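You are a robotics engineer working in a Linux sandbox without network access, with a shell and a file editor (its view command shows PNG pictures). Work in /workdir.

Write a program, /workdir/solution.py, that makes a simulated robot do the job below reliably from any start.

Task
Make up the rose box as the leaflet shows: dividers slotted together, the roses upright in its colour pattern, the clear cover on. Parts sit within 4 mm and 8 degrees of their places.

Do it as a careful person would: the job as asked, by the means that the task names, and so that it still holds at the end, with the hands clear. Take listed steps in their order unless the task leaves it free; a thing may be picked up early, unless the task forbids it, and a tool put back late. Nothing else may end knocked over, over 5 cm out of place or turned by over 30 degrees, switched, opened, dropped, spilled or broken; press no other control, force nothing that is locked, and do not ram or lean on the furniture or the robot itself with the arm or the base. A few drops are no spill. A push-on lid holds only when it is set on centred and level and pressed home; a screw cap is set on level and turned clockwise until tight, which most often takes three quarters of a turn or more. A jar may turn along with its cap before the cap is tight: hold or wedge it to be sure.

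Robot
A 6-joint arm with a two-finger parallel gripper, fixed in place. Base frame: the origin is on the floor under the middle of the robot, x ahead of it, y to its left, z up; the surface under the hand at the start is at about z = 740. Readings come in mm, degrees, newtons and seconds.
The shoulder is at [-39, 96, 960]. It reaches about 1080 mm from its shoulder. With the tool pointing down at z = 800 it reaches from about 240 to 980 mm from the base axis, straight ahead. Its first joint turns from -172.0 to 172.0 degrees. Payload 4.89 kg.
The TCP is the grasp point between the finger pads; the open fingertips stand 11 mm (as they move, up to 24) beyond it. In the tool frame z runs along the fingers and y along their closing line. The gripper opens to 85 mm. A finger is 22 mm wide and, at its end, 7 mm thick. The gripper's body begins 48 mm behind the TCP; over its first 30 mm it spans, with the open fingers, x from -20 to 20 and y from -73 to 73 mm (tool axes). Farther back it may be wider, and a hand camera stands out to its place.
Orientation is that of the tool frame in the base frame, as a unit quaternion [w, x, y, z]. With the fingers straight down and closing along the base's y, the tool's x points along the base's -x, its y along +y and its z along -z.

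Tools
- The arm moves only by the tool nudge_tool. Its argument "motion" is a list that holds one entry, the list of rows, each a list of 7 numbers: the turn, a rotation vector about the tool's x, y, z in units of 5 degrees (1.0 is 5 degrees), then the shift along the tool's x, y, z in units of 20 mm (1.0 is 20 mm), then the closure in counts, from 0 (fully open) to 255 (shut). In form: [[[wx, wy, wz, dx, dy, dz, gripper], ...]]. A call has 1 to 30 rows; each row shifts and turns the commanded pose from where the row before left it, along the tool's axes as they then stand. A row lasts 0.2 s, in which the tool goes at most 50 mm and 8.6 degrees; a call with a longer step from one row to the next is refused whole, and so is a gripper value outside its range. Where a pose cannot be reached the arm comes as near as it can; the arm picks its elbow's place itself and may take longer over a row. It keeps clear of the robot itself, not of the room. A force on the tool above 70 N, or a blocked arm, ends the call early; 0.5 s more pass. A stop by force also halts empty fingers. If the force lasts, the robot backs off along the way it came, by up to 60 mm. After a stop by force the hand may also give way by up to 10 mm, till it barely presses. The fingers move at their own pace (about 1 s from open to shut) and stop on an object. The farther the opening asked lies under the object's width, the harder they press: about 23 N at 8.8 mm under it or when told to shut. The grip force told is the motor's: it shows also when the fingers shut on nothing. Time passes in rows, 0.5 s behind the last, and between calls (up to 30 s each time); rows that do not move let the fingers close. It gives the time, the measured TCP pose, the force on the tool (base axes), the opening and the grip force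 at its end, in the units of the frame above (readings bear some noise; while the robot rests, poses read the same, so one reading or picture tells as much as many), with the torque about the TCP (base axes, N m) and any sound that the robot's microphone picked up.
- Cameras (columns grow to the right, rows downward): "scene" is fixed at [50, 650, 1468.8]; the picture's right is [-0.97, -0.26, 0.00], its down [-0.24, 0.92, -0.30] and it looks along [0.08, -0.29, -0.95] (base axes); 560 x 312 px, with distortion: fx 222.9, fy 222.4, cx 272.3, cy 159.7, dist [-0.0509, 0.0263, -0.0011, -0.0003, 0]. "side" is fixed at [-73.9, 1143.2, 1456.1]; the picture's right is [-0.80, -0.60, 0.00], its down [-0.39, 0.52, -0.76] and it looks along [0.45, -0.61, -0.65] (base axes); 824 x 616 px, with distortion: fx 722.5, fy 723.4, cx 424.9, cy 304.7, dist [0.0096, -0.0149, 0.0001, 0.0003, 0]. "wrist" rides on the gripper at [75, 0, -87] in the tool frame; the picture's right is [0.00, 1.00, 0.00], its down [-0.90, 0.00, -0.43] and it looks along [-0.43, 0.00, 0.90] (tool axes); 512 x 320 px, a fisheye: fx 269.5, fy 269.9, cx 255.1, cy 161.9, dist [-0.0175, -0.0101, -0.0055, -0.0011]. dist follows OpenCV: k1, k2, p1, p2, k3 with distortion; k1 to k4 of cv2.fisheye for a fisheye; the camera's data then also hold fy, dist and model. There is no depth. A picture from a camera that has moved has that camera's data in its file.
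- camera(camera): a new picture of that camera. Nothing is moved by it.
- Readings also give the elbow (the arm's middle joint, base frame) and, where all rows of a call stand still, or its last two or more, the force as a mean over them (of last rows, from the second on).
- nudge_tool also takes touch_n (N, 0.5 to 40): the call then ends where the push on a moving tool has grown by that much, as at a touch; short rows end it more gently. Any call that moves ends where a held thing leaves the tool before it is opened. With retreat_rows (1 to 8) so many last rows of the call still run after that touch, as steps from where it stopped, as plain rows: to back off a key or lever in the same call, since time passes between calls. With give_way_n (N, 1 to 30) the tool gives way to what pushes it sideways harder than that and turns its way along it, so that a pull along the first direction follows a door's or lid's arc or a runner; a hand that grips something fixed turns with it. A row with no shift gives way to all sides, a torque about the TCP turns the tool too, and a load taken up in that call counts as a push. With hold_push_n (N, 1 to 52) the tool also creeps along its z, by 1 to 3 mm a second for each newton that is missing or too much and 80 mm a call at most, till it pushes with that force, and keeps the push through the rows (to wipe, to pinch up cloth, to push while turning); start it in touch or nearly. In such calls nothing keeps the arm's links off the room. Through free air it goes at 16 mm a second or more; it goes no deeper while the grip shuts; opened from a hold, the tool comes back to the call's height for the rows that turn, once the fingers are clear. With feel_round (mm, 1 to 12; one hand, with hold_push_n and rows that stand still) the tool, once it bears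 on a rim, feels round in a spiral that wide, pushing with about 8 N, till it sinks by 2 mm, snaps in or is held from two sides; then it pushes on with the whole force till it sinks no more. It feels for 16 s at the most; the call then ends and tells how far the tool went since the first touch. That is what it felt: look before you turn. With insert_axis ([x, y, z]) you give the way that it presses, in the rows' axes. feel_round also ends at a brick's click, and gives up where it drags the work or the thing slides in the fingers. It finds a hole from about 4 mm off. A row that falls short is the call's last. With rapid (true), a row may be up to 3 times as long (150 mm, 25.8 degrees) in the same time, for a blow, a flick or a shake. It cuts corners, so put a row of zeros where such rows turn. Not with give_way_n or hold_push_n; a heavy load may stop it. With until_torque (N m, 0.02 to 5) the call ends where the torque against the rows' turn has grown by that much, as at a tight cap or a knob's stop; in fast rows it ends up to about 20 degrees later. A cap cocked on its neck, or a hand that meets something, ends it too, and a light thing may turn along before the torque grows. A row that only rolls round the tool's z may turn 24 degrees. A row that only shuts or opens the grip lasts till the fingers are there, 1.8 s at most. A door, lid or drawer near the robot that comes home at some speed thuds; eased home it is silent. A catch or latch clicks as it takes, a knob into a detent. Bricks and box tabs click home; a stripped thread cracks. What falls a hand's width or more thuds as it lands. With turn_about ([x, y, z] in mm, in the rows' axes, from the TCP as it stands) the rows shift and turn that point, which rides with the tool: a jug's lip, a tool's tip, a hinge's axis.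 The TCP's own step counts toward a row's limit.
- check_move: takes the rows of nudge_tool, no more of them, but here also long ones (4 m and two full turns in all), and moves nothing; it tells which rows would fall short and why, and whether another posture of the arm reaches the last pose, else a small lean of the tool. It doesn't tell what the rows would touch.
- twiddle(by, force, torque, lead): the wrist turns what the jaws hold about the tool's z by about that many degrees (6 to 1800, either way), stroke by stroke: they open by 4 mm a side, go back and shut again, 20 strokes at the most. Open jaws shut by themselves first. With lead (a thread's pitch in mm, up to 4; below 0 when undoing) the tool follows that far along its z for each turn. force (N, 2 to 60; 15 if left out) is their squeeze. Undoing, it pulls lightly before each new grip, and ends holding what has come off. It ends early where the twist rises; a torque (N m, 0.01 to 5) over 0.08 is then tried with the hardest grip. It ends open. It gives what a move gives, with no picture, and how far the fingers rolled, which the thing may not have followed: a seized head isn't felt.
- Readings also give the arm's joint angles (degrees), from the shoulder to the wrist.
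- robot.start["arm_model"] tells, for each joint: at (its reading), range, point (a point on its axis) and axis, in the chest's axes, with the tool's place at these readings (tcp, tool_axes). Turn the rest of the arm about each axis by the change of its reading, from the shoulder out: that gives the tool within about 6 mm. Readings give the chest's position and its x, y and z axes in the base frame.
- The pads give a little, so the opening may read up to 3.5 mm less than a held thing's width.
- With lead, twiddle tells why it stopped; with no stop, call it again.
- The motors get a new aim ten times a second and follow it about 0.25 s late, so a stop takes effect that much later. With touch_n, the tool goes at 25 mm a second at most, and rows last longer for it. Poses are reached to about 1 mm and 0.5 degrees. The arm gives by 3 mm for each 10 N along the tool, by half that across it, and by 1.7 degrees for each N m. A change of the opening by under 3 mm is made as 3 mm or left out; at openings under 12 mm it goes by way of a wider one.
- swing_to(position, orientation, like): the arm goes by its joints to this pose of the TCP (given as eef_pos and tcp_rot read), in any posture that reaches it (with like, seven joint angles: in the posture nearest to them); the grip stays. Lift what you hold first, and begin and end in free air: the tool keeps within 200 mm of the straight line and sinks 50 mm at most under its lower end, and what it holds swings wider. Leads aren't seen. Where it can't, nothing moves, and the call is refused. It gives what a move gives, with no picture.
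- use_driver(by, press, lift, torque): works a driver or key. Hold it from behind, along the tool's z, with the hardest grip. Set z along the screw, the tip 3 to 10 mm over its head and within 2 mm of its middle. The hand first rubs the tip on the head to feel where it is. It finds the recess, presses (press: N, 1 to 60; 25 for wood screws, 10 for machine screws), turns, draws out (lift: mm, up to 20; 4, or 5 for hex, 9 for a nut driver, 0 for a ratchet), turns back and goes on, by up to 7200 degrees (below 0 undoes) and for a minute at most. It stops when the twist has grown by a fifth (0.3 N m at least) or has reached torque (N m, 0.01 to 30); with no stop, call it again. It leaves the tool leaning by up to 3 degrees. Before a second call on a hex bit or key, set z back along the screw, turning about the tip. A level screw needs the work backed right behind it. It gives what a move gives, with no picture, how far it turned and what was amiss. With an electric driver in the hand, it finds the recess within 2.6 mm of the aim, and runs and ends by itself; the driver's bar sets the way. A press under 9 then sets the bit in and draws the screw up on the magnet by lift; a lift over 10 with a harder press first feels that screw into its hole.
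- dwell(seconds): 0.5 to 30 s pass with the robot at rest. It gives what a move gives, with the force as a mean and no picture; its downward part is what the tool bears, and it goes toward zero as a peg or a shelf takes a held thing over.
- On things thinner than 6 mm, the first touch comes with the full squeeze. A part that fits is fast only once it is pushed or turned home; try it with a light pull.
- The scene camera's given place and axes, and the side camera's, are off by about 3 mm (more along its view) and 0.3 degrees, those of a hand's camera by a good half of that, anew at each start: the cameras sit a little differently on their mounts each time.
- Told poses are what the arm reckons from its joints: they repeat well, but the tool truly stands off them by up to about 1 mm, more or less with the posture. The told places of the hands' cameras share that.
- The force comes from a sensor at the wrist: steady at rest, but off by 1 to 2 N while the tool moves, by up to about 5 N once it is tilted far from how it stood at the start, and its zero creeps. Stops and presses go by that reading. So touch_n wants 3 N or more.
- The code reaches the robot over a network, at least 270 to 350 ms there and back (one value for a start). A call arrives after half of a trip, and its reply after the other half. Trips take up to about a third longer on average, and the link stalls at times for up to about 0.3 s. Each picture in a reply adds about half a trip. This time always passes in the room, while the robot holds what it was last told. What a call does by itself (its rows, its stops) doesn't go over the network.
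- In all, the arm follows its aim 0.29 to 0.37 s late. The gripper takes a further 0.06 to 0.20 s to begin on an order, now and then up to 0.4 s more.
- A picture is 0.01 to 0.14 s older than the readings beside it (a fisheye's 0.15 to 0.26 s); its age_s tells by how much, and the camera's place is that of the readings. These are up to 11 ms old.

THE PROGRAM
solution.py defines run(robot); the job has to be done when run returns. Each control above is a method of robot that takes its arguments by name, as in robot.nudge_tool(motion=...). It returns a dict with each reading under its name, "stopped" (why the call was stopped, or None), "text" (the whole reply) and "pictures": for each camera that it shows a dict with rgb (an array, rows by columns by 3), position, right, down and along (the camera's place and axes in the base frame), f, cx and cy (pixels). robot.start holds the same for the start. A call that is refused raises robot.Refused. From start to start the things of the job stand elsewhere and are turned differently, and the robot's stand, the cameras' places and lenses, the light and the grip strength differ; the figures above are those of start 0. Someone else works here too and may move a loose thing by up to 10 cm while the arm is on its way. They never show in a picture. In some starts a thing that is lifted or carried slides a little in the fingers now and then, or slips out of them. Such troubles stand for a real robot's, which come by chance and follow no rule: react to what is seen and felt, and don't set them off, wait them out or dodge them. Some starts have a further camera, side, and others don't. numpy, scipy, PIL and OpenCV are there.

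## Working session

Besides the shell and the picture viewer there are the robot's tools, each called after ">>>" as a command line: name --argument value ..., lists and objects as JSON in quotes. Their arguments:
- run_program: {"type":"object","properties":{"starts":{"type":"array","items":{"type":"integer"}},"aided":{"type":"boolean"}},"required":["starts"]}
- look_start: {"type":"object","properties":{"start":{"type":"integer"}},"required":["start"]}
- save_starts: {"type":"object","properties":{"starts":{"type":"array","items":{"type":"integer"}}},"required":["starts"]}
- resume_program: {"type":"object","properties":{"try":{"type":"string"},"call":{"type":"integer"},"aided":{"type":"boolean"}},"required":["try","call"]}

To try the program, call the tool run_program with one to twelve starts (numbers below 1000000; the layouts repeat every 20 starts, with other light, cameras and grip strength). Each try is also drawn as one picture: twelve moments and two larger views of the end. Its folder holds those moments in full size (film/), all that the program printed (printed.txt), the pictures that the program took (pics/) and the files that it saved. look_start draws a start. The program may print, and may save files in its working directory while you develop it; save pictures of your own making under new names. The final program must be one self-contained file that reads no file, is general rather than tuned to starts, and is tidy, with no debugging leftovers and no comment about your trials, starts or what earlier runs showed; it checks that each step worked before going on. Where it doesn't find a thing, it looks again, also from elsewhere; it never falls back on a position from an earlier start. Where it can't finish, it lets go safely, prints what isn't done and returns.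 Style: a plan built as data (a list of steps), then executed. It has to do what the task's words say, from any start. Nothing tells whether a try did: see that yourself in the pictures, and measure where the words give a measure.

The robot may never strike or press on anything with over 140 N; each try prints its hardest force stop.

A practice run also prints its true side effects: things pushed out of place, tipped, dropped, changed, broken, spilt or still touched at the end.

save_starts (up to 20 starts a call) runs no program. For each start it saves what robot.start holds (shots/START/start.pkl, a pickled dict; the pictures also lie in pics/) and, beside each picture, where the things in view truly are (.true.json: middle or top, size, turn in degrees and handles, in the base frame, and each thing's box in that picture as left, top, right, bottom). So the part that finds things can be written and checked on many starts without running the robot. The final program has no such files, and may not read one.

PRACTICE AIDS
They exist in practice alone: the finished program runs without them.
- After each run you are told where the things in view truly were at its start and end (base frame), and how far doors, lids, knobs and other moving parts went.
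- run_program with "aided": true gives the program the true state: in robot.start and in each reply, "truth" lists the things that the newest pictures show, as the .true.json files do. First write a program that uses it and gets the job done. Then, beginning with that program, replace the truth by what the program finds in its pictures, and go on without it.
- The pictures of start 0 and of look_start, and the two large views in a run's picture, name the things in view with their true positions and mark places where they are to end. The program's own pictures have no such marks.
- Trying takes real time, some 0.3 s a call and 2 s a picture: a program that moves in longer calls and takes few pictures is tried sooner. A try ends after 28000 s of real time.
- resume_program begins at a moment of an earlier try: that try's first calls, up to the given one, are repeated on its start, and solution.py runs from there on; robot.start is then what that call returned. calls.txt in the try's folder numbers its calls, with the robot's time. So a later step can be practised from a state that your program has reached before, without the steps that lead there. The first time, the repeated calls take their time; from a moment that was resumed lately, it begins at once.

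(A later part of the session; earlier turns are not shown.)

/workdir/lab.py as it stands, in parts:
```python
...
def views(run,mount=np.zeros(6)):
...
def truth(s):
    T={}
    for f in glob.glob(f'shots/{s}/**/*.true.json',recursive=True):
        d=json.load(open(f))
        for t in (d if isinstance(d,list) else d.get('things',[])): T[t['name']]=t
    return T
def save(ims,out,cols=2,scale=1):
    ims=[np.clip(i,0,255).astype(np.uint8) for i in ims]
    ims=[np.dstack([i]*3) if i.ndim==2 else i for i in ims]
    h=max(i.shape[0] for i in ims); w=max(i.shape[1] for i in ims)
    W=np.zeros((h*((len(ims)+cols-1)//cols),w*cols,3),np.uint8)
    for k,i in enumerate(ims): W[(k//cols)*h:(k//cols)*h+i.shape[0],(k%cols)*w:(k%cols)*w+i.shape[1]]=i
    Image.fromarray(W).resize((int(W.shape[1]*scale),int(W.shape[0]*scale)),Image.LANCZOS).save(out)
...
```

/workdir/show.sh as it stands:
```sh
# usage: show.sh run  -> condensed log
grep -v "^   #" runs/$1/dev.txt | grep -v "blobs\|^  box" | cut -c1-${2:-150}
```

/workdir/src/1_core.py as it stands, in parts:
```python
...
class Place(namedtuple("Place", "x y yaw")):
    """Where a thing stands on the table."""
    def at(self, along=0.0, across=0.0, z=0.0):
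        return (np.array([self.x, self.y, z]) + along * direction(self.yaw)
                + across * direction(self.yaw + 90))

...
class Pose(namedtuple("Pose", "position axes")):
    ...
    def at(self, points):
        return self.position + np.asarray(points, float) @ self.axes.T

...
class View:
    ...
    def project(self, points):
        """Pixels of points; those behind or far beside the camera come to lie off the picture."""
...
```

>>> run_program --starts '[140,142,143,144,147,148,149,151]'

```text
start 140: the program crashed; ended at 108 s after 60 calls; force stops 0; side effects: roses long is still touched; picture: runs/024_start140/film.png
truly, at the start (base frame, mm): long divider middle [518.0, 710.0, 766.0], turned -90.0 degrees; long divider middle [544.0, 710.0, 766.0], turned -90.0 degrees; short divider middle [440.0, 710.0, 766.0], turned -90.0 degrees; short divider middle [466.0, 710.0, 766.0], turned -90.0 degrees; short divider middle [492.0, 710.0, 766.0], turned -90.0 degrees; red paper rose middle [260.0, 529.0, 777.0], turned -12.0 degrees; pink paper rose middle [386.0, 741.0, 777.0], turned -90.0 degrees; pink paper rose middle [314.0, 876.0, 760.0], turned 29.0 degrees; red paper rose middle [386.0, 617.0, 777.0], turned -90.0 degrees; pink paper rose middle [324.0, 679.0, 777.0], turned -90.0 degrees; white paper rose middle [262.0, 741.0, 777.0], turned -90.0 degrees; white paper rose middle [386.0, 803.0, 777.0], turned -90.0 degrees; pink paper rose middle [261.0, 645.0, 777.0], turned 107.0 degrees; red paper rose middle [386.0, 679.0, 777.0], turned -90.0 degrees; pink paper rose middle [263.0, 414.0, 777.0], turned -28.0 degrees; pink paper rose middle [262.0, 803.0, 777.0], turned -90.0 degrees
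truly, at the end (base frame, mm): long divider middle [454.0, 425.0, 771.0], turned -90.0 degrees; long divider middle [397.0, 428.0, 813.0], turned -90.0 degrees; short divider middle [440.0, 710.0, 766.0], turned -90.0 degrees; short divider middle [466.0, 710.0, 766.0], turned -90.0 degrees; short divider middle [492.0, 710.0, 766.0], turned -90.0 degrees; red paper rose middle [260.0, 529.0, 777.0], turned -12.0 degrees; pink paper rose middle [386.0, 741.0, 777.0], turned -90.0 degrees; pink paper rose middle [314.0, 876.0, 760.0], turned 29.0 degrees; red paper rose middle [386.0, 617.0, 777.0], turned -90.0 degrees; pink paper rose middle [324.0, 679.0, 777.0], turned -90.0 degrees; white paper rose middle [262.0, 741.0, 777.0], turned -90.0 degrees; white paper rose middle [386.0, 803.0, 777.0], turned -90.0 degrees; pink paper rose middle [261.0, 645.0, 777.0], turned 107.0 degrees; red paper rose middle [386.0, 679.0, 777.0], turned -90.0 degrees; pink paper rose middle [263.0, 414.0, 777.0], turned -28.0 degrees; pink paper rose middle [262.0, 803.0, 777.0], turned -90.0 degrees
Traceback (most recent call last):
  File "solution.py", line 1970, in run
    try: _run(_Log(robot))
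         ~~~~^^^^^^^^^^^^^
  File "solution.py", line 1876, in run
    for step in PLAN[3:5]: step.action(job,*step.arguments)
                           ~~~~~~~~~~~^^^^^^^^^^^^^^^^^^^^^
  File "solution.py", line 1293, in slot_divider
    self.move_divider(self.searching(lambda: self.find_divider(length)), length, slot)
    ~~~~~~~~~~~~~~~~~^^^^^^^^^^^^^^^^^^^^^^^^^^^^^^^^^^^^^^^^^^^^^^^^^^^^^^^^^^^^^^^^^
  File "solution.py", line 1327, in move_divider
    self.insert(view.pose.along_with(measured.pose(top), slot().pose(FLOOR + DIVIDER_HEIGHT)), slot(), length)
    ~~~~~~~~~~~^^^^^^^^^^^^^^^^^^^^^^^^^^^^^^^^^^^^^^^^^^^^^^^^^^^^^^^^^^^^^^^^^^^^^^^^^^^^^^^^^^^^^^^^^^^^^^^
  File "solution.py", line 1349, in insert
    raise Setback("the divider met the rim")
<run_path>.Setback: the divider met the rim

start 142: the program crashed; ended at 55 s after 29 calls; force stops 0; side effects: none; picture: runs/024_start142/film.png
truly, at the start (base frame, mm): long divider middle [568.0, 710.0, 766.0], turned -90.0 degrees; long divider middle [594.0, 710.0, 766.0], turned -90.0 degrees; short divider middle [490.0, 710.0, 766.0], turned -90.0 degrees; short divider middle [516.0, 710.0, 766.0], turned -90.0 degrees; short divider middle [542.0, 710.0, 766.0], turned -90.0 degrees; red paper rose middle [302.0, 527.0, 777.0], turned 176.0 degrees; pink paper rose middle [436.0, 741.0, 777.0], turned -90.0 degrees; pink paper rose middle [374.0, 803.0, 777.0], turned -90.0 degrees; red paper rose middle [304.0, 325.0, 777.0], turned -29.0 degrees; pink paper rose middle [374.0, 679.0, 777.0], turned -90.0 degrees; white paper rose middle [312.0, 741.0, 777.0], turned -90.0 degrees; white paper rose middle [436.0, 803.0, 777.0], turned -90.0 degrees; pink paper rose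 middle [282.0, 434.0, 777.0], turned -143.0 degrees; red paper rose middle [436.0, 679.0, 777.0], turned -90.0 degrees; pink paper rose middle [374.0, 741.0, 777.0], turned -90.0 degrees; pink paper rose middle [312.0, 803.0, 777.0], turned -90.0 degrees
truly, at the end (base frame, mm): long divider middle [568.0, 710.0, 766.0], turned -90.0 degrees; long divider middle [594.0, 710.0, 766.0], turned -90.0 degrees; short divider middle [490.0, 710.0, 766.0], turned -90.0 degrees; short divider middle [516.0, 710.0, 766.0], turned -90.0 degrees; short divider middle [542.0, 710.0, 766.0], turned -90.0 degrees; red paper rose middle [302.0, 527.0, 777.0], turned 176.0 degrees; pink paper rose middle [436.0, 741.0, 777.0], turned -90.0 degrees; pink paper rose middle [374.0, 803.0, 777.0], turned -90.0 degrees; red paper rose middle [304.0, 325.0, 777.0], turned -29.0 degrees; pink paper rose middle [374.0, 679.0, 777.0], turned -90.0 degrees; white paper rose middle [312.0, 741.0, 777.0], turned -90.0 degrees; white paper rose middle [436.0, 803.0, 777.0], turned -90.0 degrees; pink paper rose middle [282.0, 434.0, 777.0], turned -143.0 degrees; red paper rose middle [436.0, 679.0, 777.0], turned -90.0 degrees; pink paper rose middle [374.0, 741.0, 777.0], turned -90.0 degrees; pink paper rose middle [312.0, 803.0, 777.0], turned -90.0 degrees
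Traceback (most recent call last):
  File "solution.py", line 1970, in run
    try: _run(_Log(robot))
         ~~~~^^^^^^^^^^^^^
  File "solution.py", line 1882, in run
    arm.move(arm.aim.moved(40*UP),10)
    ~~~~~~~~^^^^^^^^^^^^^^^^^^^^^^^^^
  File "solution.py", line 334, in move
    if self._follow(poses, touch):
       ~~~~~~~~~~~~^^^^^^^^^^^^^^
  File "solution.py", line 325, in _follow
    raise Setback(stopped.split(";")[0])
<run_path>.Setback: stopped in row 4: the held thing left the tool

start 143: the program ran to its end; ended at 695 s after 318 calls; force stops 0; side effects: none; picture: runs/024_start143/film.png
truly, at the start (base frame, mm): long divider middle [518.0, 710.0, 766.0], turned -90.0 degrees; long divider middle [544.0, 710.0, 766.0], turned -90.0 degrees; short divider middle [440.0, 710.0, 766.0], turned -90.0 degrees; short divider middle [466.0, 710.0, 766.0], turned -90.0 degrees; short divider middle [492.0, 710.0, 766.0], turned -90.0 degrees; red paper rose middle [262.0, 679.0, 777.0], turned -90.0 degrees; pink paper rose middle [386.0, 741.0, 777.0], turned -90.0 degrees; pink paper rose middle [326.0, 828.0, 777.0], turned 9.0 degrees; red paper rose middle [386.0, 617.0, 777.0], turned -90.0 degrees; pink paper rose middle [324.0, 679.0, 777.0], turned -90.0 degrees; white paper rose middle [262.0, 741.0, 777.0], turned -90.0 degrees; white paper rose middle [386.0, 803.0, 777.0], turned -90.0 degrees; pink paper rose middle [253.0, 518.0, 777.0], turned 40.0 degrees; red paper rose middle [386.0, 679.0, 777.0], turned -90.0 degrees; pink paper rose middle [324.0, 741.0, 777.0], turned -90.0 degrees; pink paper rose middle [262.0, 803.0, 777.0], turned -90.0 degrees
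truly, at the end (base frame, mm): long divider middle [518.0, 710.0, 766.0], turned -90.0 degrees; long divider middle [537.0, 749.0, 762.0], turned -90.0 degrees; short divider middle [440.0, 710.0, 766.0], turned -90.0 degrees; short divider middle [466.0, 710.0, 766.0], turned -90.0 degrees; short divider middle [492.0, 710.0, 766.0], turned -90.0 degrees; red paper rose middle [262.0, 679.0, 777.0], turned -90.0 degrees; pink paper rose middle [386.0, 741.0, 777.0], turned -90.0 degrees; pink paper rose middle [326.0, 828.0, 777.0], turned 9.0 degrees; red paper rose middle [386.0, 617.0, 777.0], turned -90.0 degrees; pink paper rose middle [324.0, 679.0, 777.0], turned -90.0 degrees; white paper rose middle [262.0, 741.0, 777.0], turned -90.0 degrees; white paper rose middle [386.0, 803.0, 777.0], turned -90.0 degrees; pink paper rose middle [253.0, 518.0, 777.0], turned 40.0 degrees; red paper rose middle [386.0, 679.0, 777.0], turned -90.0 degrees; pink paper rose middle [324.0, 741.0, 777.0], turned -90.0 degrees; pink paper rose middle [262.0, 803.0, 777.0], turned -90.0 degrees
stand fallen dividers up: the part isn't in the fingers
stand fallen dividers up: the fallen divider can't be got at
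stand fallen dividers up: the fallen divider can't be got at
stand fallen dividers up: the fallen divider can't be got at
stand fallen dividers up: the fallen divider can't be got at

start 144: the program ran to its end; ended at 694 s after 307 calls; force stops 0; side effects: none; picture: runs/024_start144/film.png
truly, at the start (base frame, mm): long divider middle [518.0, 710.0, 766.0], turned -90.0 degrees; long divider middle [544.0, 710.0, 766.0], turned -90.0 degrees; short divider middle [440.0, 710.0, 766.0], turned -90.0 degrees; short divider middle [466.0, 710.0, 766.0], turned -90.0 degrees; short divider middle [492.0, 710.0, 766.0], turned -90.0 degrees; red paper rose middle [262.0, 679.0, 777.0], turned -90.0 degrees; pink paper rose middle [386.0, 741.0, 777.0], turned -90.0 degrees; pink paper rose middle [324.0, 803.0, 777.0], turned -90.0 degrees; red paper rose middle [254.0, 432.0, 777.0], turned 100.0 degrees; pink paper rose middle [324.0, 679.0, 777.0], turned -90.0 degrees; white paper rose middle [262.0, 741.0, 777.0], turned -90.0 degrees; white paper rose middle [386.0, 803.0, 777.0], turned -90.0 degrees; pink paper rose middle [262.0, 617.0, 777.0], turned -90.0 degrees; red paper rose middle [386.0, 679.0, 777.0], turned -90.0 degrees; pink paper rose middle [324.0, 741.0, 777.0], turned -90.0 degrees; pink paper rose middle [262.0, 803.0, 777.0], turned -90.0 degrees
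truly, at the end (base frame, mm): long divider middle [518.0, 710.0, 766.0], turned -90.0 degrees; long divider middle [535.0, 361.0, 753.0], turned -90.0 degrees; short divider middle [440.0, 710.0, 766.0], turned -90.0 degrees; short divider middle [466.0, 710.0, 766.0], turned -90.0 degrees; short divider middle [492.0, 710.0, 766.0], turned -90.0 degrees; red paper rose middle [262.0, 679.0, 777.0], turned -90.0 degrees; pink paper rose middle [386.0, 741.0, 777.0], turned -90.0 degrees; pink paper rose middle [324.0, 803.0, 777.0], turned -90.0 degrees; red paper rose middle [254.0, 432.0, 777.0], turned 100.0 degrees; pink paper rose middle [324.0, 679.0, 777.0], turned -90.0 degrees; white paper rose middle [262.0, 741.0, 777.0], turned -90.0 degrees; white paper rose middle [386.0, 803.0, 777.0], turned -90.0 degrees; pink paper rose middle [262.0, 617.0, 777.0], turned -90.0 degrees; red paper rose middle [386.0, 679.0, 777.0], turned -90.0 degrees; pink paper rose middle [324.0, 741.0, 777.0], turned -90.0 degrees; pink paper rose middle [262.0, 803.0, 777.0], turned -90.0 degrees
stand fallen dividers up: the fallen divider can't be got at
stand fallen dividers up: the fallen divider can't be got at
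stand fallen dividers up: the fallen divider can't be got at
stand fallen dividers up: the fallen divider can't be got at
stand fallen dividers up: the fallen divider can't be got at

start 147: the program ran to its end; ended at 573 s after 257 calls; force stops 0; side effects: none; picture: runs/024_start147/film.png
truly, at the start (base frame, mm): long divider middle [518.0, 710.0, 766.0], turned -90.0 degrees; long divider middle [544.0, 710.0, 766.0], turned -90.0 degrees; short divider middle [440.0, 710.0, 766.0], turned -90.0 degrees; short divider middle [466.0, 710.0, 766.0], turned -90.0 degrees; short divider middle [492.0, 710.0, 766.0], turned -90.0 degrees; red paper rose middle [274.0, 460.0, 777.0], turned -140.0 degrees; pink paper rose middle [386.0, 741.0, 777.0], turned -90.0 degrees; pink paper rose middle [236.0, 549.0, 777.0], turned -55.0 degrees; red paper rose middle [386.0, 617.0, 777.0], turned -90.0 degrees; pink paper rose middle [308.0, 678.0, 777.0], turned 163.0 degrees; white paper rose middle [262.0, 741.0, 777.0], turned -90.0 degrees; white paper rose middle [386.0, 803.0, 777.0], turned -90.0 degrees; pink paper rose middle [262.0, 617.0, 777.0], turned -90.0 degrees; red paper rose middle [386.0, 679.0, 777.0], turned -90.0 degrees; pink paper rose middle [324.0, 741.0, 777.0], turned -90.0 degrees; pink paper rose middle [262.0, 803.0, 777.0], turned -90.0 degrees
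truly, at the end (base frame, mm): long divider middle [518.0, 710.0, 766.0], turned -90.0 degrees; long divider middle [572.0, 325.0, 750.0], turned -84.0 degrees; short divider middle [440.0, 710.0, 766.0], turned -90.0 degrees; short divider middle [466.0, 710.0, 766.0], turned -90.0 degrees; short divider middle [492.0, 710.0, 766.0], turned -90.0 degrees; red paper rose middle [274.0, 460.0, 777.0], turned -140.0 degrees; pink paper rose middle [386.0, 741.0, 777.0], turned -90.0 degrees; pink paper rose middle [236.0, 549.0, 777.0], turned -55.0 degrees; red paper rose middle [386.0, 617.0, 777.0], turned -90.0 degrees; pink paper rose middle [308.0, 678.0, 777.0], turned 163.0 degrees; white paper rose middle [262.0, 741.0, 777.0], turned -90.0 degrees; white paper rose middle [386.0, 803.0, 777.0], turned -90.0 degrees; pink paper rose middle [262.0, 617.0, 777.0], turned -90.0 degrees; red paper rose middle [386.0, 679.0, 777.0], turned -90.0 degrees; pink paper rose middle [324.0, 741.0, 777.0], turned -90.0 degrees; pink paper rose middle [262.0, 803.0, 777.0], turned -90.0 degrees
stand fallen dividers up: the fallen divider can't be got at
stand fallen dividers up: the fallen divider can't be got at
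stand fallen dividers up: the fallen divider can't be got at
stand fallen dividers up: the fallen divider can't be got at
stand fallen dividers up: the fallen divider can't be got at

start 148: the program ran to its end; ended at 1237 s after 668 calls; force stops 0; side effects: none; picture: runs/024_start148/film.png
truly, at the start (base frame, mm): long divider middle [518.0, 710.0, 766.0], turned -90.0 degrees; long divider middle [544.0, 710.0, 766.0], turned -90.0 degrees; short divider middle [440.0, 710.0, 766.0], turned -90.0 degrees; short divider middle [466.0, 710.0, 766.0], turned -90.0 degrees; short divider middle [492.0, 710.0, 766.0], turned -90.0 degrees; red paper rose middle [262.0, 679.0, 777.0], turned -90.0 degrees; pink paper rose middle [386.0, 741.0, 777.0], turned -90.0 degrees; pink paper rose middle [233.0, 550.0, 777.0], turned -167.0 degrees; red paper rose middle [265.0, 357.0, 777.0], turned 128.0 degrees; pink paper rose middle [324.0, 679.0, 777.0], turned -90.0 degrees; white paper rose middle [262.0, 741.0, 777.0], turned -90.0 degrees; white paper rose middle [386.0, 803.0, 777.0], turned -90.0 degrees; pink paper rose middle [262.0, 617.0, 777.0], turned -90.0 degrees; red paper rose middle [235.0, 431.0, 777.0], turned -134.0 degrees; pink paper rose middle [324.0, 741.0, 777.0], turned -90.0 degrees; pink paper rose middle [262.0, 803.0, 777.0], turned -90.0 degrees
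truly, at the end (base frame, mm): long divider middle [452.0, 424.0, 771.0], turned -90.0 degrees; long divider middle [394.0, 425.0, 771.0], turned -90.0 degrees; short divider middle [423.0, 425.0, 771.0], turned 180.0 degrees; short divider middle [423.0, 367.0, 771.0], turned -180.0 degrees; short divider middle [423.0, 482.0, 771.0], turned 180.0 degrees; red paper rose middle [262.0, 679.0, 777.0], turned -90.0 degrees; pink paper rose middle [386.0, 741.0, 777.0], turned -90.0 degrees; pink paper rose middle [233.0, 550.0, 777.0], turned -167.0 degrees; red paper rose middle [265.0, 357.0, 777.0], turned 128.0 degrees; pink paper rose middle [324.0, 679.0, 777.0], turned -90.0 degrees; white paper rose middle [262.0, 741.0, 777.0], turned -90.0 degrees; white paper rose middle [386.0, 803.0, 777.0], turned -90.0 degrees; pink paper rose middle [262.0, 617.0, 777.0], turned -90.0 degrees; red paper rose middle [235.0, 431.0, 777.0], turned -134.0 degrees; pink paper rose middle [324.0, 741.0, 777.0], turned -90.0 degrees; pink paper rose middle [262.0, 803.0, 777.0], turned -90.0 degrees
slot in a long divider: the part isn't to be seen
slot in a long divider: the part isn't to be seen

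start 149: the program ran to its end; ended at 590 s after 262 calls; force stops 0; side effects: none; picture: runs/024_start149/film.png
truly, at the start (base frame, mm): long divider middle [618.0, 710.0, 766.0], turned -90.0 degrees; long divider middle [644.0, 710.0, 766.0], turned -90.0 degrees; short divider middle [540.0, 710.0, 766.0], turned -90.0 degrees; short divider middle [566.0, 710.0, 766.0], turned -90.0 degrees; short divider middle [592.0, 710.0, 766.0], turned -90.0 degrees; red paper rose middle [357.0, 469.0, 777.0], turned -146.0 degrees; pink paper rose middle [486.0, 741.0, 777.0], turned -90.0 degrees; pink paper rose middle [424.0, 803.0, 777.0], turned -90.0 degrees; red paper rose middle [486.0, 617.0, 777.0], turned -90.0 degrees; pink paper rose middle [376.0, 665.0, 777.0], turned 176.0 degrees; white paper rose middle [362.0, 741.0, 777.0], turned -90.0 degrees; white paper rose middle [486.0, 803.0, 777.0], turned -90.0 degrees; pink paper rose middle [558.0, 880.0, 760.0], turned 177.0 degrees; red paper rose middle [486.0, 679.0, 777.0], turned -90.0 degrees; pink paper rose middle [424.0, 741.0, 777.0], turned -90.0 degrees; pink paper rose middle [362.0, 803.0, 777.0], turned -90.0 degrees
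truly, at the end (base frame, mm): long divider middle [618.0, 710.0, 766.0], turned -90.0 degrees; long divider middle [644.0, 710.0, 766.0], turned -90.0 degrees; short divider middle [428.0, 699.0, 763.0], turned -118.0 degrees; short divider middle [566.0, 710.0, 766.0], turned -90.0 degrees; short divider middle [592.0, 710.0, 766.0], turned -90.0 degrees; red paper rose middle [357.0, 469.0, 777.0], turned -146.0 degrees; pink paper rose middle [486.0, 741.0, 777.0], turned -90.0 degrees; pink paper rose middle [424.0, 803.0, 777.0], turned -90.0 degrees; red paper rose middle [486.0, 617.0, 777.0], turned -90.0 degrees; pink paper rose middle [376.0, 665.0, 777.0], turned 176.0 degrees; white paper rose middle [362.0, 741.0, 777.0], turned -90.0 degrees; white paper rose middle [515.0, 797.0, 777.0], turned -94.0 degrees; pink paper rose middle [558.0, 880.0, 760.0], turned 177.0 degrees; red paper rose middle [486.0, 679.0, 777.0], turned -90.0 degrees; pink paper rose middle [419.0, 744.0, 777.0], turned -90.0 degrees; pink paper rose middle [362.0, 803.0, 777.0], turned -90.0 degrees
stand fallen dividers up: the fallen divider can't be got at
stand fallen dividers up: the fallen divider can't be got at
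stand fallen dividers up: the fingers met something on the way down
stand fallen dividers up: the fallen divider can't be got at
stand fallen dividers up: the fallen divider can't be got at

start 151: the program ran to its end; ended at 565 s after 278 calls; force stops 0; side effects: none; picture: runs/024_start151/film.png
truly, at the start (base frame, mm): long divider middle [518.0, 710.0, 766.0], turned -90.0 degrees; long divider middle [544.0, 710.0, 766.0], turned -90.0 degrees; short divider middle [440.0, 710.0, 766.0], turned -90.0 degrees; short divider middle [466.0, 710.0, 766.0], turned -90.0 degrees; short divider middle [492.0, 710.0, 766.0], turned -90.0 degrees; red paper rose middle [233.0, 444.0, 777.0], turned -36.0 degrees; pink paper rose middle [386.0, 741.0, 777.0], turned -90.0 degrees; pink paper rose middle [324.0, 803.0, 777.0], turned -90.0 degrees; red paper rose middle [245.0, 357.0, 777.0], turned 10.0 degrees; pink paper rose middle [232.0, 641.0, 777.0], turned -149.0 degrees; white paper rose middle [262.0, 741.0, 777.0], turned -90.0 degrees; white paper rose middle [386.0, 803.0, 777.0], turned -90.0 degrees; pink paper rose middle [266.0, 538.0, 777.0], turned 124.0 degrees; red paper rose middle [386.0, 679.0, 777.0], turned -90.0 degrees; pink paper rose middle [457.0, 876.0, 760.0], turned -5.0 degrees; pink paper rose middle [262.0, 803.0, 777.0], turned -90.0 degrees
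truly, at the end (base frame, mm): long divider middle [449.0, 425.0, 771.0], turned -90.0 degrees; long divider middle [391.0, 425.0, 771.0], turned -90.0 degrees; short divider middle [420.0, 425.0, 771.0], turned -180.0 degrees; short divider middle [421.0, 367.0, 771.0], turned -180.0 degrees; short divider middle [420.0, 482.0, 771.0], turned -180.0 degrees; red paper rose middle [233.0, 444.0, 777.0], turned -36.0 degrees; pink paper rose middle [385.0, 741.0, 777.0], turned -90.0 degrees; pink paper rose middle [323.0, 803.0, 777.0], turned -90.0 degrees; red paper rose middle [245.0, 357.0, 777.0], turned 10.0 degrees; pink paper rose middle [231.0, 641.0, 777.0], turned -149.0 degrees; white paper rose middle [261.0, 741.0, 777.0], turned -90.0 degrees; white paper rose middle [385.0, 803.0, 777.0], turned -90.0 degrees; pink paper rose middle [265.0, 538.0, 777.0], turned 124.0 degrees; red paper rose middle [385.0, 679.0, 777.0], turned -90.0 degrees; pink paper rose middle [457.0, 876.0, 760.0], turned -5.0 degrees; pink paper rose middle [261.0, 803.0, 777.0], turned -90.0 degrees
```

```bash
cd /workdir; grep -B3 -A1 "^Traceback" runs/024_start140/dev.txt | cut -c1-160; for s in 143 144 147 148 149 151; do echo == $s; sh show.sh 024_start$s 110 | grep "SCEN\|^plates\|  stand\|corners\|shove\|SETB\|notch" | head -14; done
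```

```text
   #58 t 104.40 [397.3, 389.4, 854.6] F [1.3, -0.8, 0.2] M [0.11, 0.18, 0.02] w 2.80 38.50   
   #59 t 105.90 [396.9, 390.1, 847.1] F [0.2, 0.4, 0.3] M [-0.06, 0.02, 0.01] w 2.80 38.80   
   #60 t 107.60 [396.6, 390.1, 836.3] F [0.9, -0.9, 0.9] M [0.12, 0.14, 0.01] w 2.80 38.60 {'touch_n': 4}  
Traceback (most recent call last):
  File "solution.py", line 1970, in run
== 143
SCENARIO lean 231.00
   notch 0.05
   notch 8.29
plates ((231.00 [ 284.08 -108.14] 764.52 [-0.    0.99 -0.11])) 4
  corners ((-0.64 1 1))
SETBACK the part isn't in the fingers
   notch 4.07
   notch 3.11
plates ((231.00 [ 287.11 -105.22] 763.52 [-0.02 -0.99 -0.16]) (231.00 [ 286.85 -124.81] 748.54 [-0.01  0.18  0
  shove [531.99 578.52 784.79] [531.64 622.52 784.79]
   notch 0.00
   notch 7.80
plates ((231.00 [ 324.18 -111.84] 763.96 [-0.   -1.    0.04])) 5
SETBACK the fallen divider can't be got at
== 144
SCENARIO mat 231.00
   notch 7.93
   notch 0.03
plates ((231.00 [-101.19 -107.18] 755.57 [-0.02  0.96  0.26])) 5
  shove [531.33 190.34 774.22] [531.22 234.34 774.22]
   notch 8.21
   notch 0.00
plates ((231.00 [ -63.31 -110.01] 755.12 [-0.01  0.96  0.27])) 5
SETBACK the fallen divider can't be got at
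   notch 8.35
   notch -0.01
plates ((231.00 [ -62.6  -110.32] 754.94 [-0.01  0.96  0.28])) 5
SETBACK the fallen divider can't be got at
   notch 0.01
== 147
SCENARIO mat 231.00
   notch 0.00
   notch 4.06
plates ((231.00 [-100.51 -148.42] 750.48 [ 0.04  0.95 -0.31])) 5
SETBACK the fallen divider can't be got at
   notch 0.00
   notch 4.29
plates ((231.00 [-100.63 -148.2 ] 751.00 [ 0.03  0.95 -0.31])) 5
SETBACK the fallen divider can't be got at
   notch 4.29
   notch 0.01
plates ((231.00 [-101.93 -148.08] 751.09 [-0.03 -0.95 -0.31])) 5
SETBACK the fallen divider can't be got at
   notch 0.00
== 148
SCENARIO box 231.00
plates ((231.00 [ -9.3  -25.05] 790.66 [0.17 0.   0.99])) 5
  stand -10.55 18.00 9.72 P(434.5,269.7,179.93)
plates () 5
SETBACK the part isn't to be seen
plates () 5
SETBACK the part isn't to be seen
plates () 5
== 149
SCENARIO roses 173.00
plates ((231.00 [298.46  82.82] 763.79 [ 0.02 -0.66  0.75])) 5
SETBACK the fallen divider can't be got at
plates ((231.00 [298.27  82.98] 764.11 [ 0.02 -0.65  0.76])) 5
SETBACK the fallen divider can't be got at
plates ((231.00 [295.53  83.61] 768.28 [-0.11  0.65  0.76])) 5
  stand -94.95 61.71 6.18 P(519.8,250.4,180.08)
SETBACK the fingers met something on the way down
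   notch 0.02
   notch 2.43
plates ((173.00 [273.15  96.94] 762.45 [0.   0.67 0.75])) 5
SETBACK the fallen divider can't be got at
   notch 2.63
   notch 0.03
== 151
SCENARIO box2 173.00
   notch 5.56
   notch -0.02
plates ((173.00 [19.64 -9.72] 791.77 [ 0.03 -1.    0.03])) 5
  stand 24.30 61.71 50.70 P(388.3,586.2,180.65)
plates () 5
```

```bash
cd /workdir && python3 - <<'E'
from lab import *
T=truth(0); print({k:{a:b for a,b in v.items() if a in('centre','size','tilt','turn','yaw')} for k,v in T.items() if 'rose' not in k and 'divider' not in k})
vs=views('024_start147')
box=Place(425,425,90)
sel=[v for v in vs[-16:]]
ims=[]
for v in (sel[2],sel[3],sel[10],sel[13],sel[14],sel[15]):
    im=np.ascontiguousarray(np.clip(v.rgb,0,255).astype(np.uint8))
    for z,c,vv in ((740,(255,0,0),-185),(740,(255,255,0),-215),(880,(0,255,0),-330)):
        px=v.project(np.array([box.at(u,vv,z) for u in range(-200,201,50)]))
        for p in px:
            if p[0]>-900: cv2.circle(im,tuple(np.int32(p)),2,c,-1)
    ims.append(im)
save(ims,'v/a.png',3,1)
E
grep -A12 "corners" runs/024_start143/dev.txt | head -9 | cut -c1-200; sh show.sh 024_start148 150 | sed -n '/plates ()/,/SETBACK/p' | head -5; grep -A400 "plates ()" runs/024_start148/dev.txt | grep "blobs" | head -6 | cut -c1-220
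```

```text
{}
  corners ((-0.64 1 1))
   #79 t 162.00 [528.9, 709.4, 815.0] F [-0.1, 0.1, 0.7] M [-0.01, -0.01, 0.0] w 46.30 0.10   
   #80 t 165.60 [531.9, 709.7, 785.3] F [0.0, -0.1, 0.4] M [0.01, 0.01, 0.03] w 46.30 0.00 {'touch_n': 3}  
   #81 t 166.70 [531.7, 709.9, 785.4] F [0.3, -0.3, 0.5] M [0.04, 0.06, 0.02] w 46.30 0.00 {'touch_n': 4}  
   #82 t 168.30 [531.2, 709.9, 785.4] F [-2.0, -0.2, 1.3] M [0.03, 0.14, -0.02] w 32.10 1.50   
   #83 t 170.40 [531.2, 709.9, 785.4] F [-2.2, -0.1, 1.3] M [0.01, 0.11, -0.01] w 32.10 1.20   
SETBACK the part isn't in the fingers
   #84 t 172.00 [532.1, 709.3, 785.4] F [0.0, -0.2, 0.8] M [0.03, 0.01, 0.01] w 46.10 0.10   
   #85 t 173.60 [532.0, 709.3, 825.0] F [0.5, -0.3, 0.0] M [0.04, 0.07, 0.01] w 46.10 0.20   
plates () 5
STEP slot in a long divider (231.00 0 -29.00)
divider P(518.0,709.0,89.86)
  held P(453.8,412.6,89.94) P(453.4,412.7,90.35)
  insert 0 0.00 [ 0.08 -0.33 -0.25] [-0.8 -0.6  0.4]
  blobs ((P(517.4,709.9,89.53) 232.02 4.99) (P(439.8,708.9,89.65) 172.01 4.99) (P(465.7,709.4,89.64) 173.00 4.99) (P(491.2,709.4,89.58) 173.02 5.84))
  blobs ((P(440.2,709.1,90.00) 173.00 4.00) (P(466.2,709.1,90.00) 173.00 4.00) (P(491.2,709.6,90.00) 172.00 6.00))
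  blobs ((P(466.5,708.7,90.35) 172.00 4.96) (P(492.1,708.2,90.00) 171.00 5.00) (P(439.6,709.7,90.00) 172.00 4.00))
  blobs ((P(439.8,709.0,90.00) 171.00 5.00) (P(466.3,709.5,90.00) 172.00 4.00) (P(492.2,708.5,90.34) 172.00 4.96))
  blobs ((P(439.2,696.4,90.00) 147.00 4.00) (P(465.2,682.9,90.00) 120.00 4.00) (P(491.2,709.9,89.66) 172.01 4.95))
  blobs ((P(440.0,709.2,90.00) 173.00 5.00) (P(465.5,709.2,89.65) 173.00 4.90) (P(490.0,709.7,90.00) 172.00 9.00))
```

View /workdir/v/a.png

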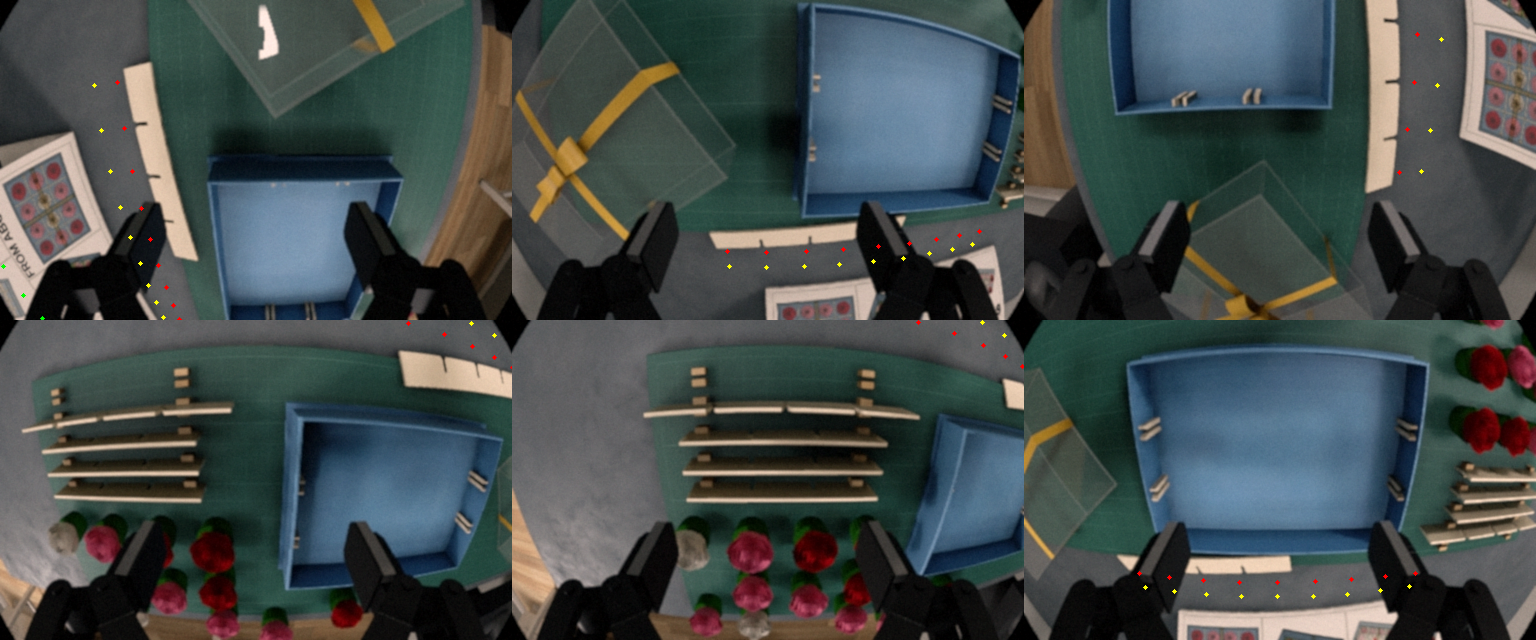

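```bash
cd /workdir && grep -n "survey\|^divider\|SETBACK\|blobs" runs/024_start148/dev.txt | sed -n '8,24p' | sed 's/ 12 ((.*//' | cut -c1-190
```

```text
195:  blobs ((P(466.5,708.7,90.35) 172.00 4.96) (P(492.1,708.2,90.00) 171.00 5.00) (P(439.6,709.7,90.00) 172.00 4.00))
198:  blobs ((P(439.8,709.0,90.00) 171.00 5.00) (P(466.3,709.5,90.00) 172.00 4.00) (P(492.2,708.5,90.34) 172.00 4.96))
201:  blobs ((P(439.2,696.4,90.00) 147.00 4.00) (P(465.2,682.9,90.00) 120.00 4.00) (P(491.2,709.9,89.66) 172.01 4.95))
204:  blobs ((P(440.0,709.2,90.00) 173.00 5.00) (P(465.5,709.2,89.65) 173.00 4.90) (P(490.0,709.7,90.00) 172.00 9.00))
207:  blobs ((P(440.4,709.6,90.00) 171.00 4.00) (P(465.9,709.1,90.00) 172.00 5.00) (P(492.4,708.6,90.00) 171.00 4.00))
210:  blobs ((P(439.6,709.0,90.00) 172.00 5.00) (P(464.6,709.0,90.00) 172.00 7.00) (P(492.6,709.0,90.00) 172.00 5.00))
213:  blobs ((P(440.3,709.8,90.00) 173.00 5.00) (P(466.7,709.8,90.35) 173.00 4.99) (P(492.7,683.8,89.49) 121.01 4.96))
216:  blobs ((P(465.8,709.6,90.00) 173.00 4.00) (P(491.8,709.6,90.00) 173.00 4.00) (P(439.8,684.1,90.00) 120.00 4.00))
219:  blobs ((P(439.0,709.7,90.00) 173.00 6.00) (P(467.5,708.7,90.00) 171.00 7.00) (P(492.5,708.7,90.00) 171.00 5.00))
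222:  blobs ((P(453.8,270.4,180.00) 193.00 6.00))
225:  blobs ((P(478.8,606.0,178.39) 110.10 17.02))
228:  blobs ((P(433.0,283.6,180.00) 231.00 34.00) (P(481.5,710.6,90.00) 174.00 110.00))
231:  blobs ((P(392.8,274.6,179.18) 150.06 13.08) (P(509.7,683.6,90.00) 159.00 44.00) (P(438.7,676.1,90.00) 110.00 8.00))
234:  blobs ((P(439.8,708.9,89.58) 172.02 4.94) (P(465.7,708.9,89.64) 172.00 4.89) (P(491.2,709.4,90.00) 173.00 7.00))
248:survey (P(440.3,708.3,90.00) P(492.7,269.5,-0.00) P(499.7,749.2,91.49)) P(443.5,140.7,0.00)
251:  blobs ((P(439.0,709.4,90.00) 172.00 7.00) (P(466.9,708.9,90.35) 171.01 5.86) (P(492.0,708.9,90.00) 171.00 5.00))
254:  blobs ((P(466.2,709.1,90.00) 173.00 5.00) (P(440.7,709.1,90.00) 171.00 4.00) (P(492.2,709.1,90.00) 171.00 5.00))
```

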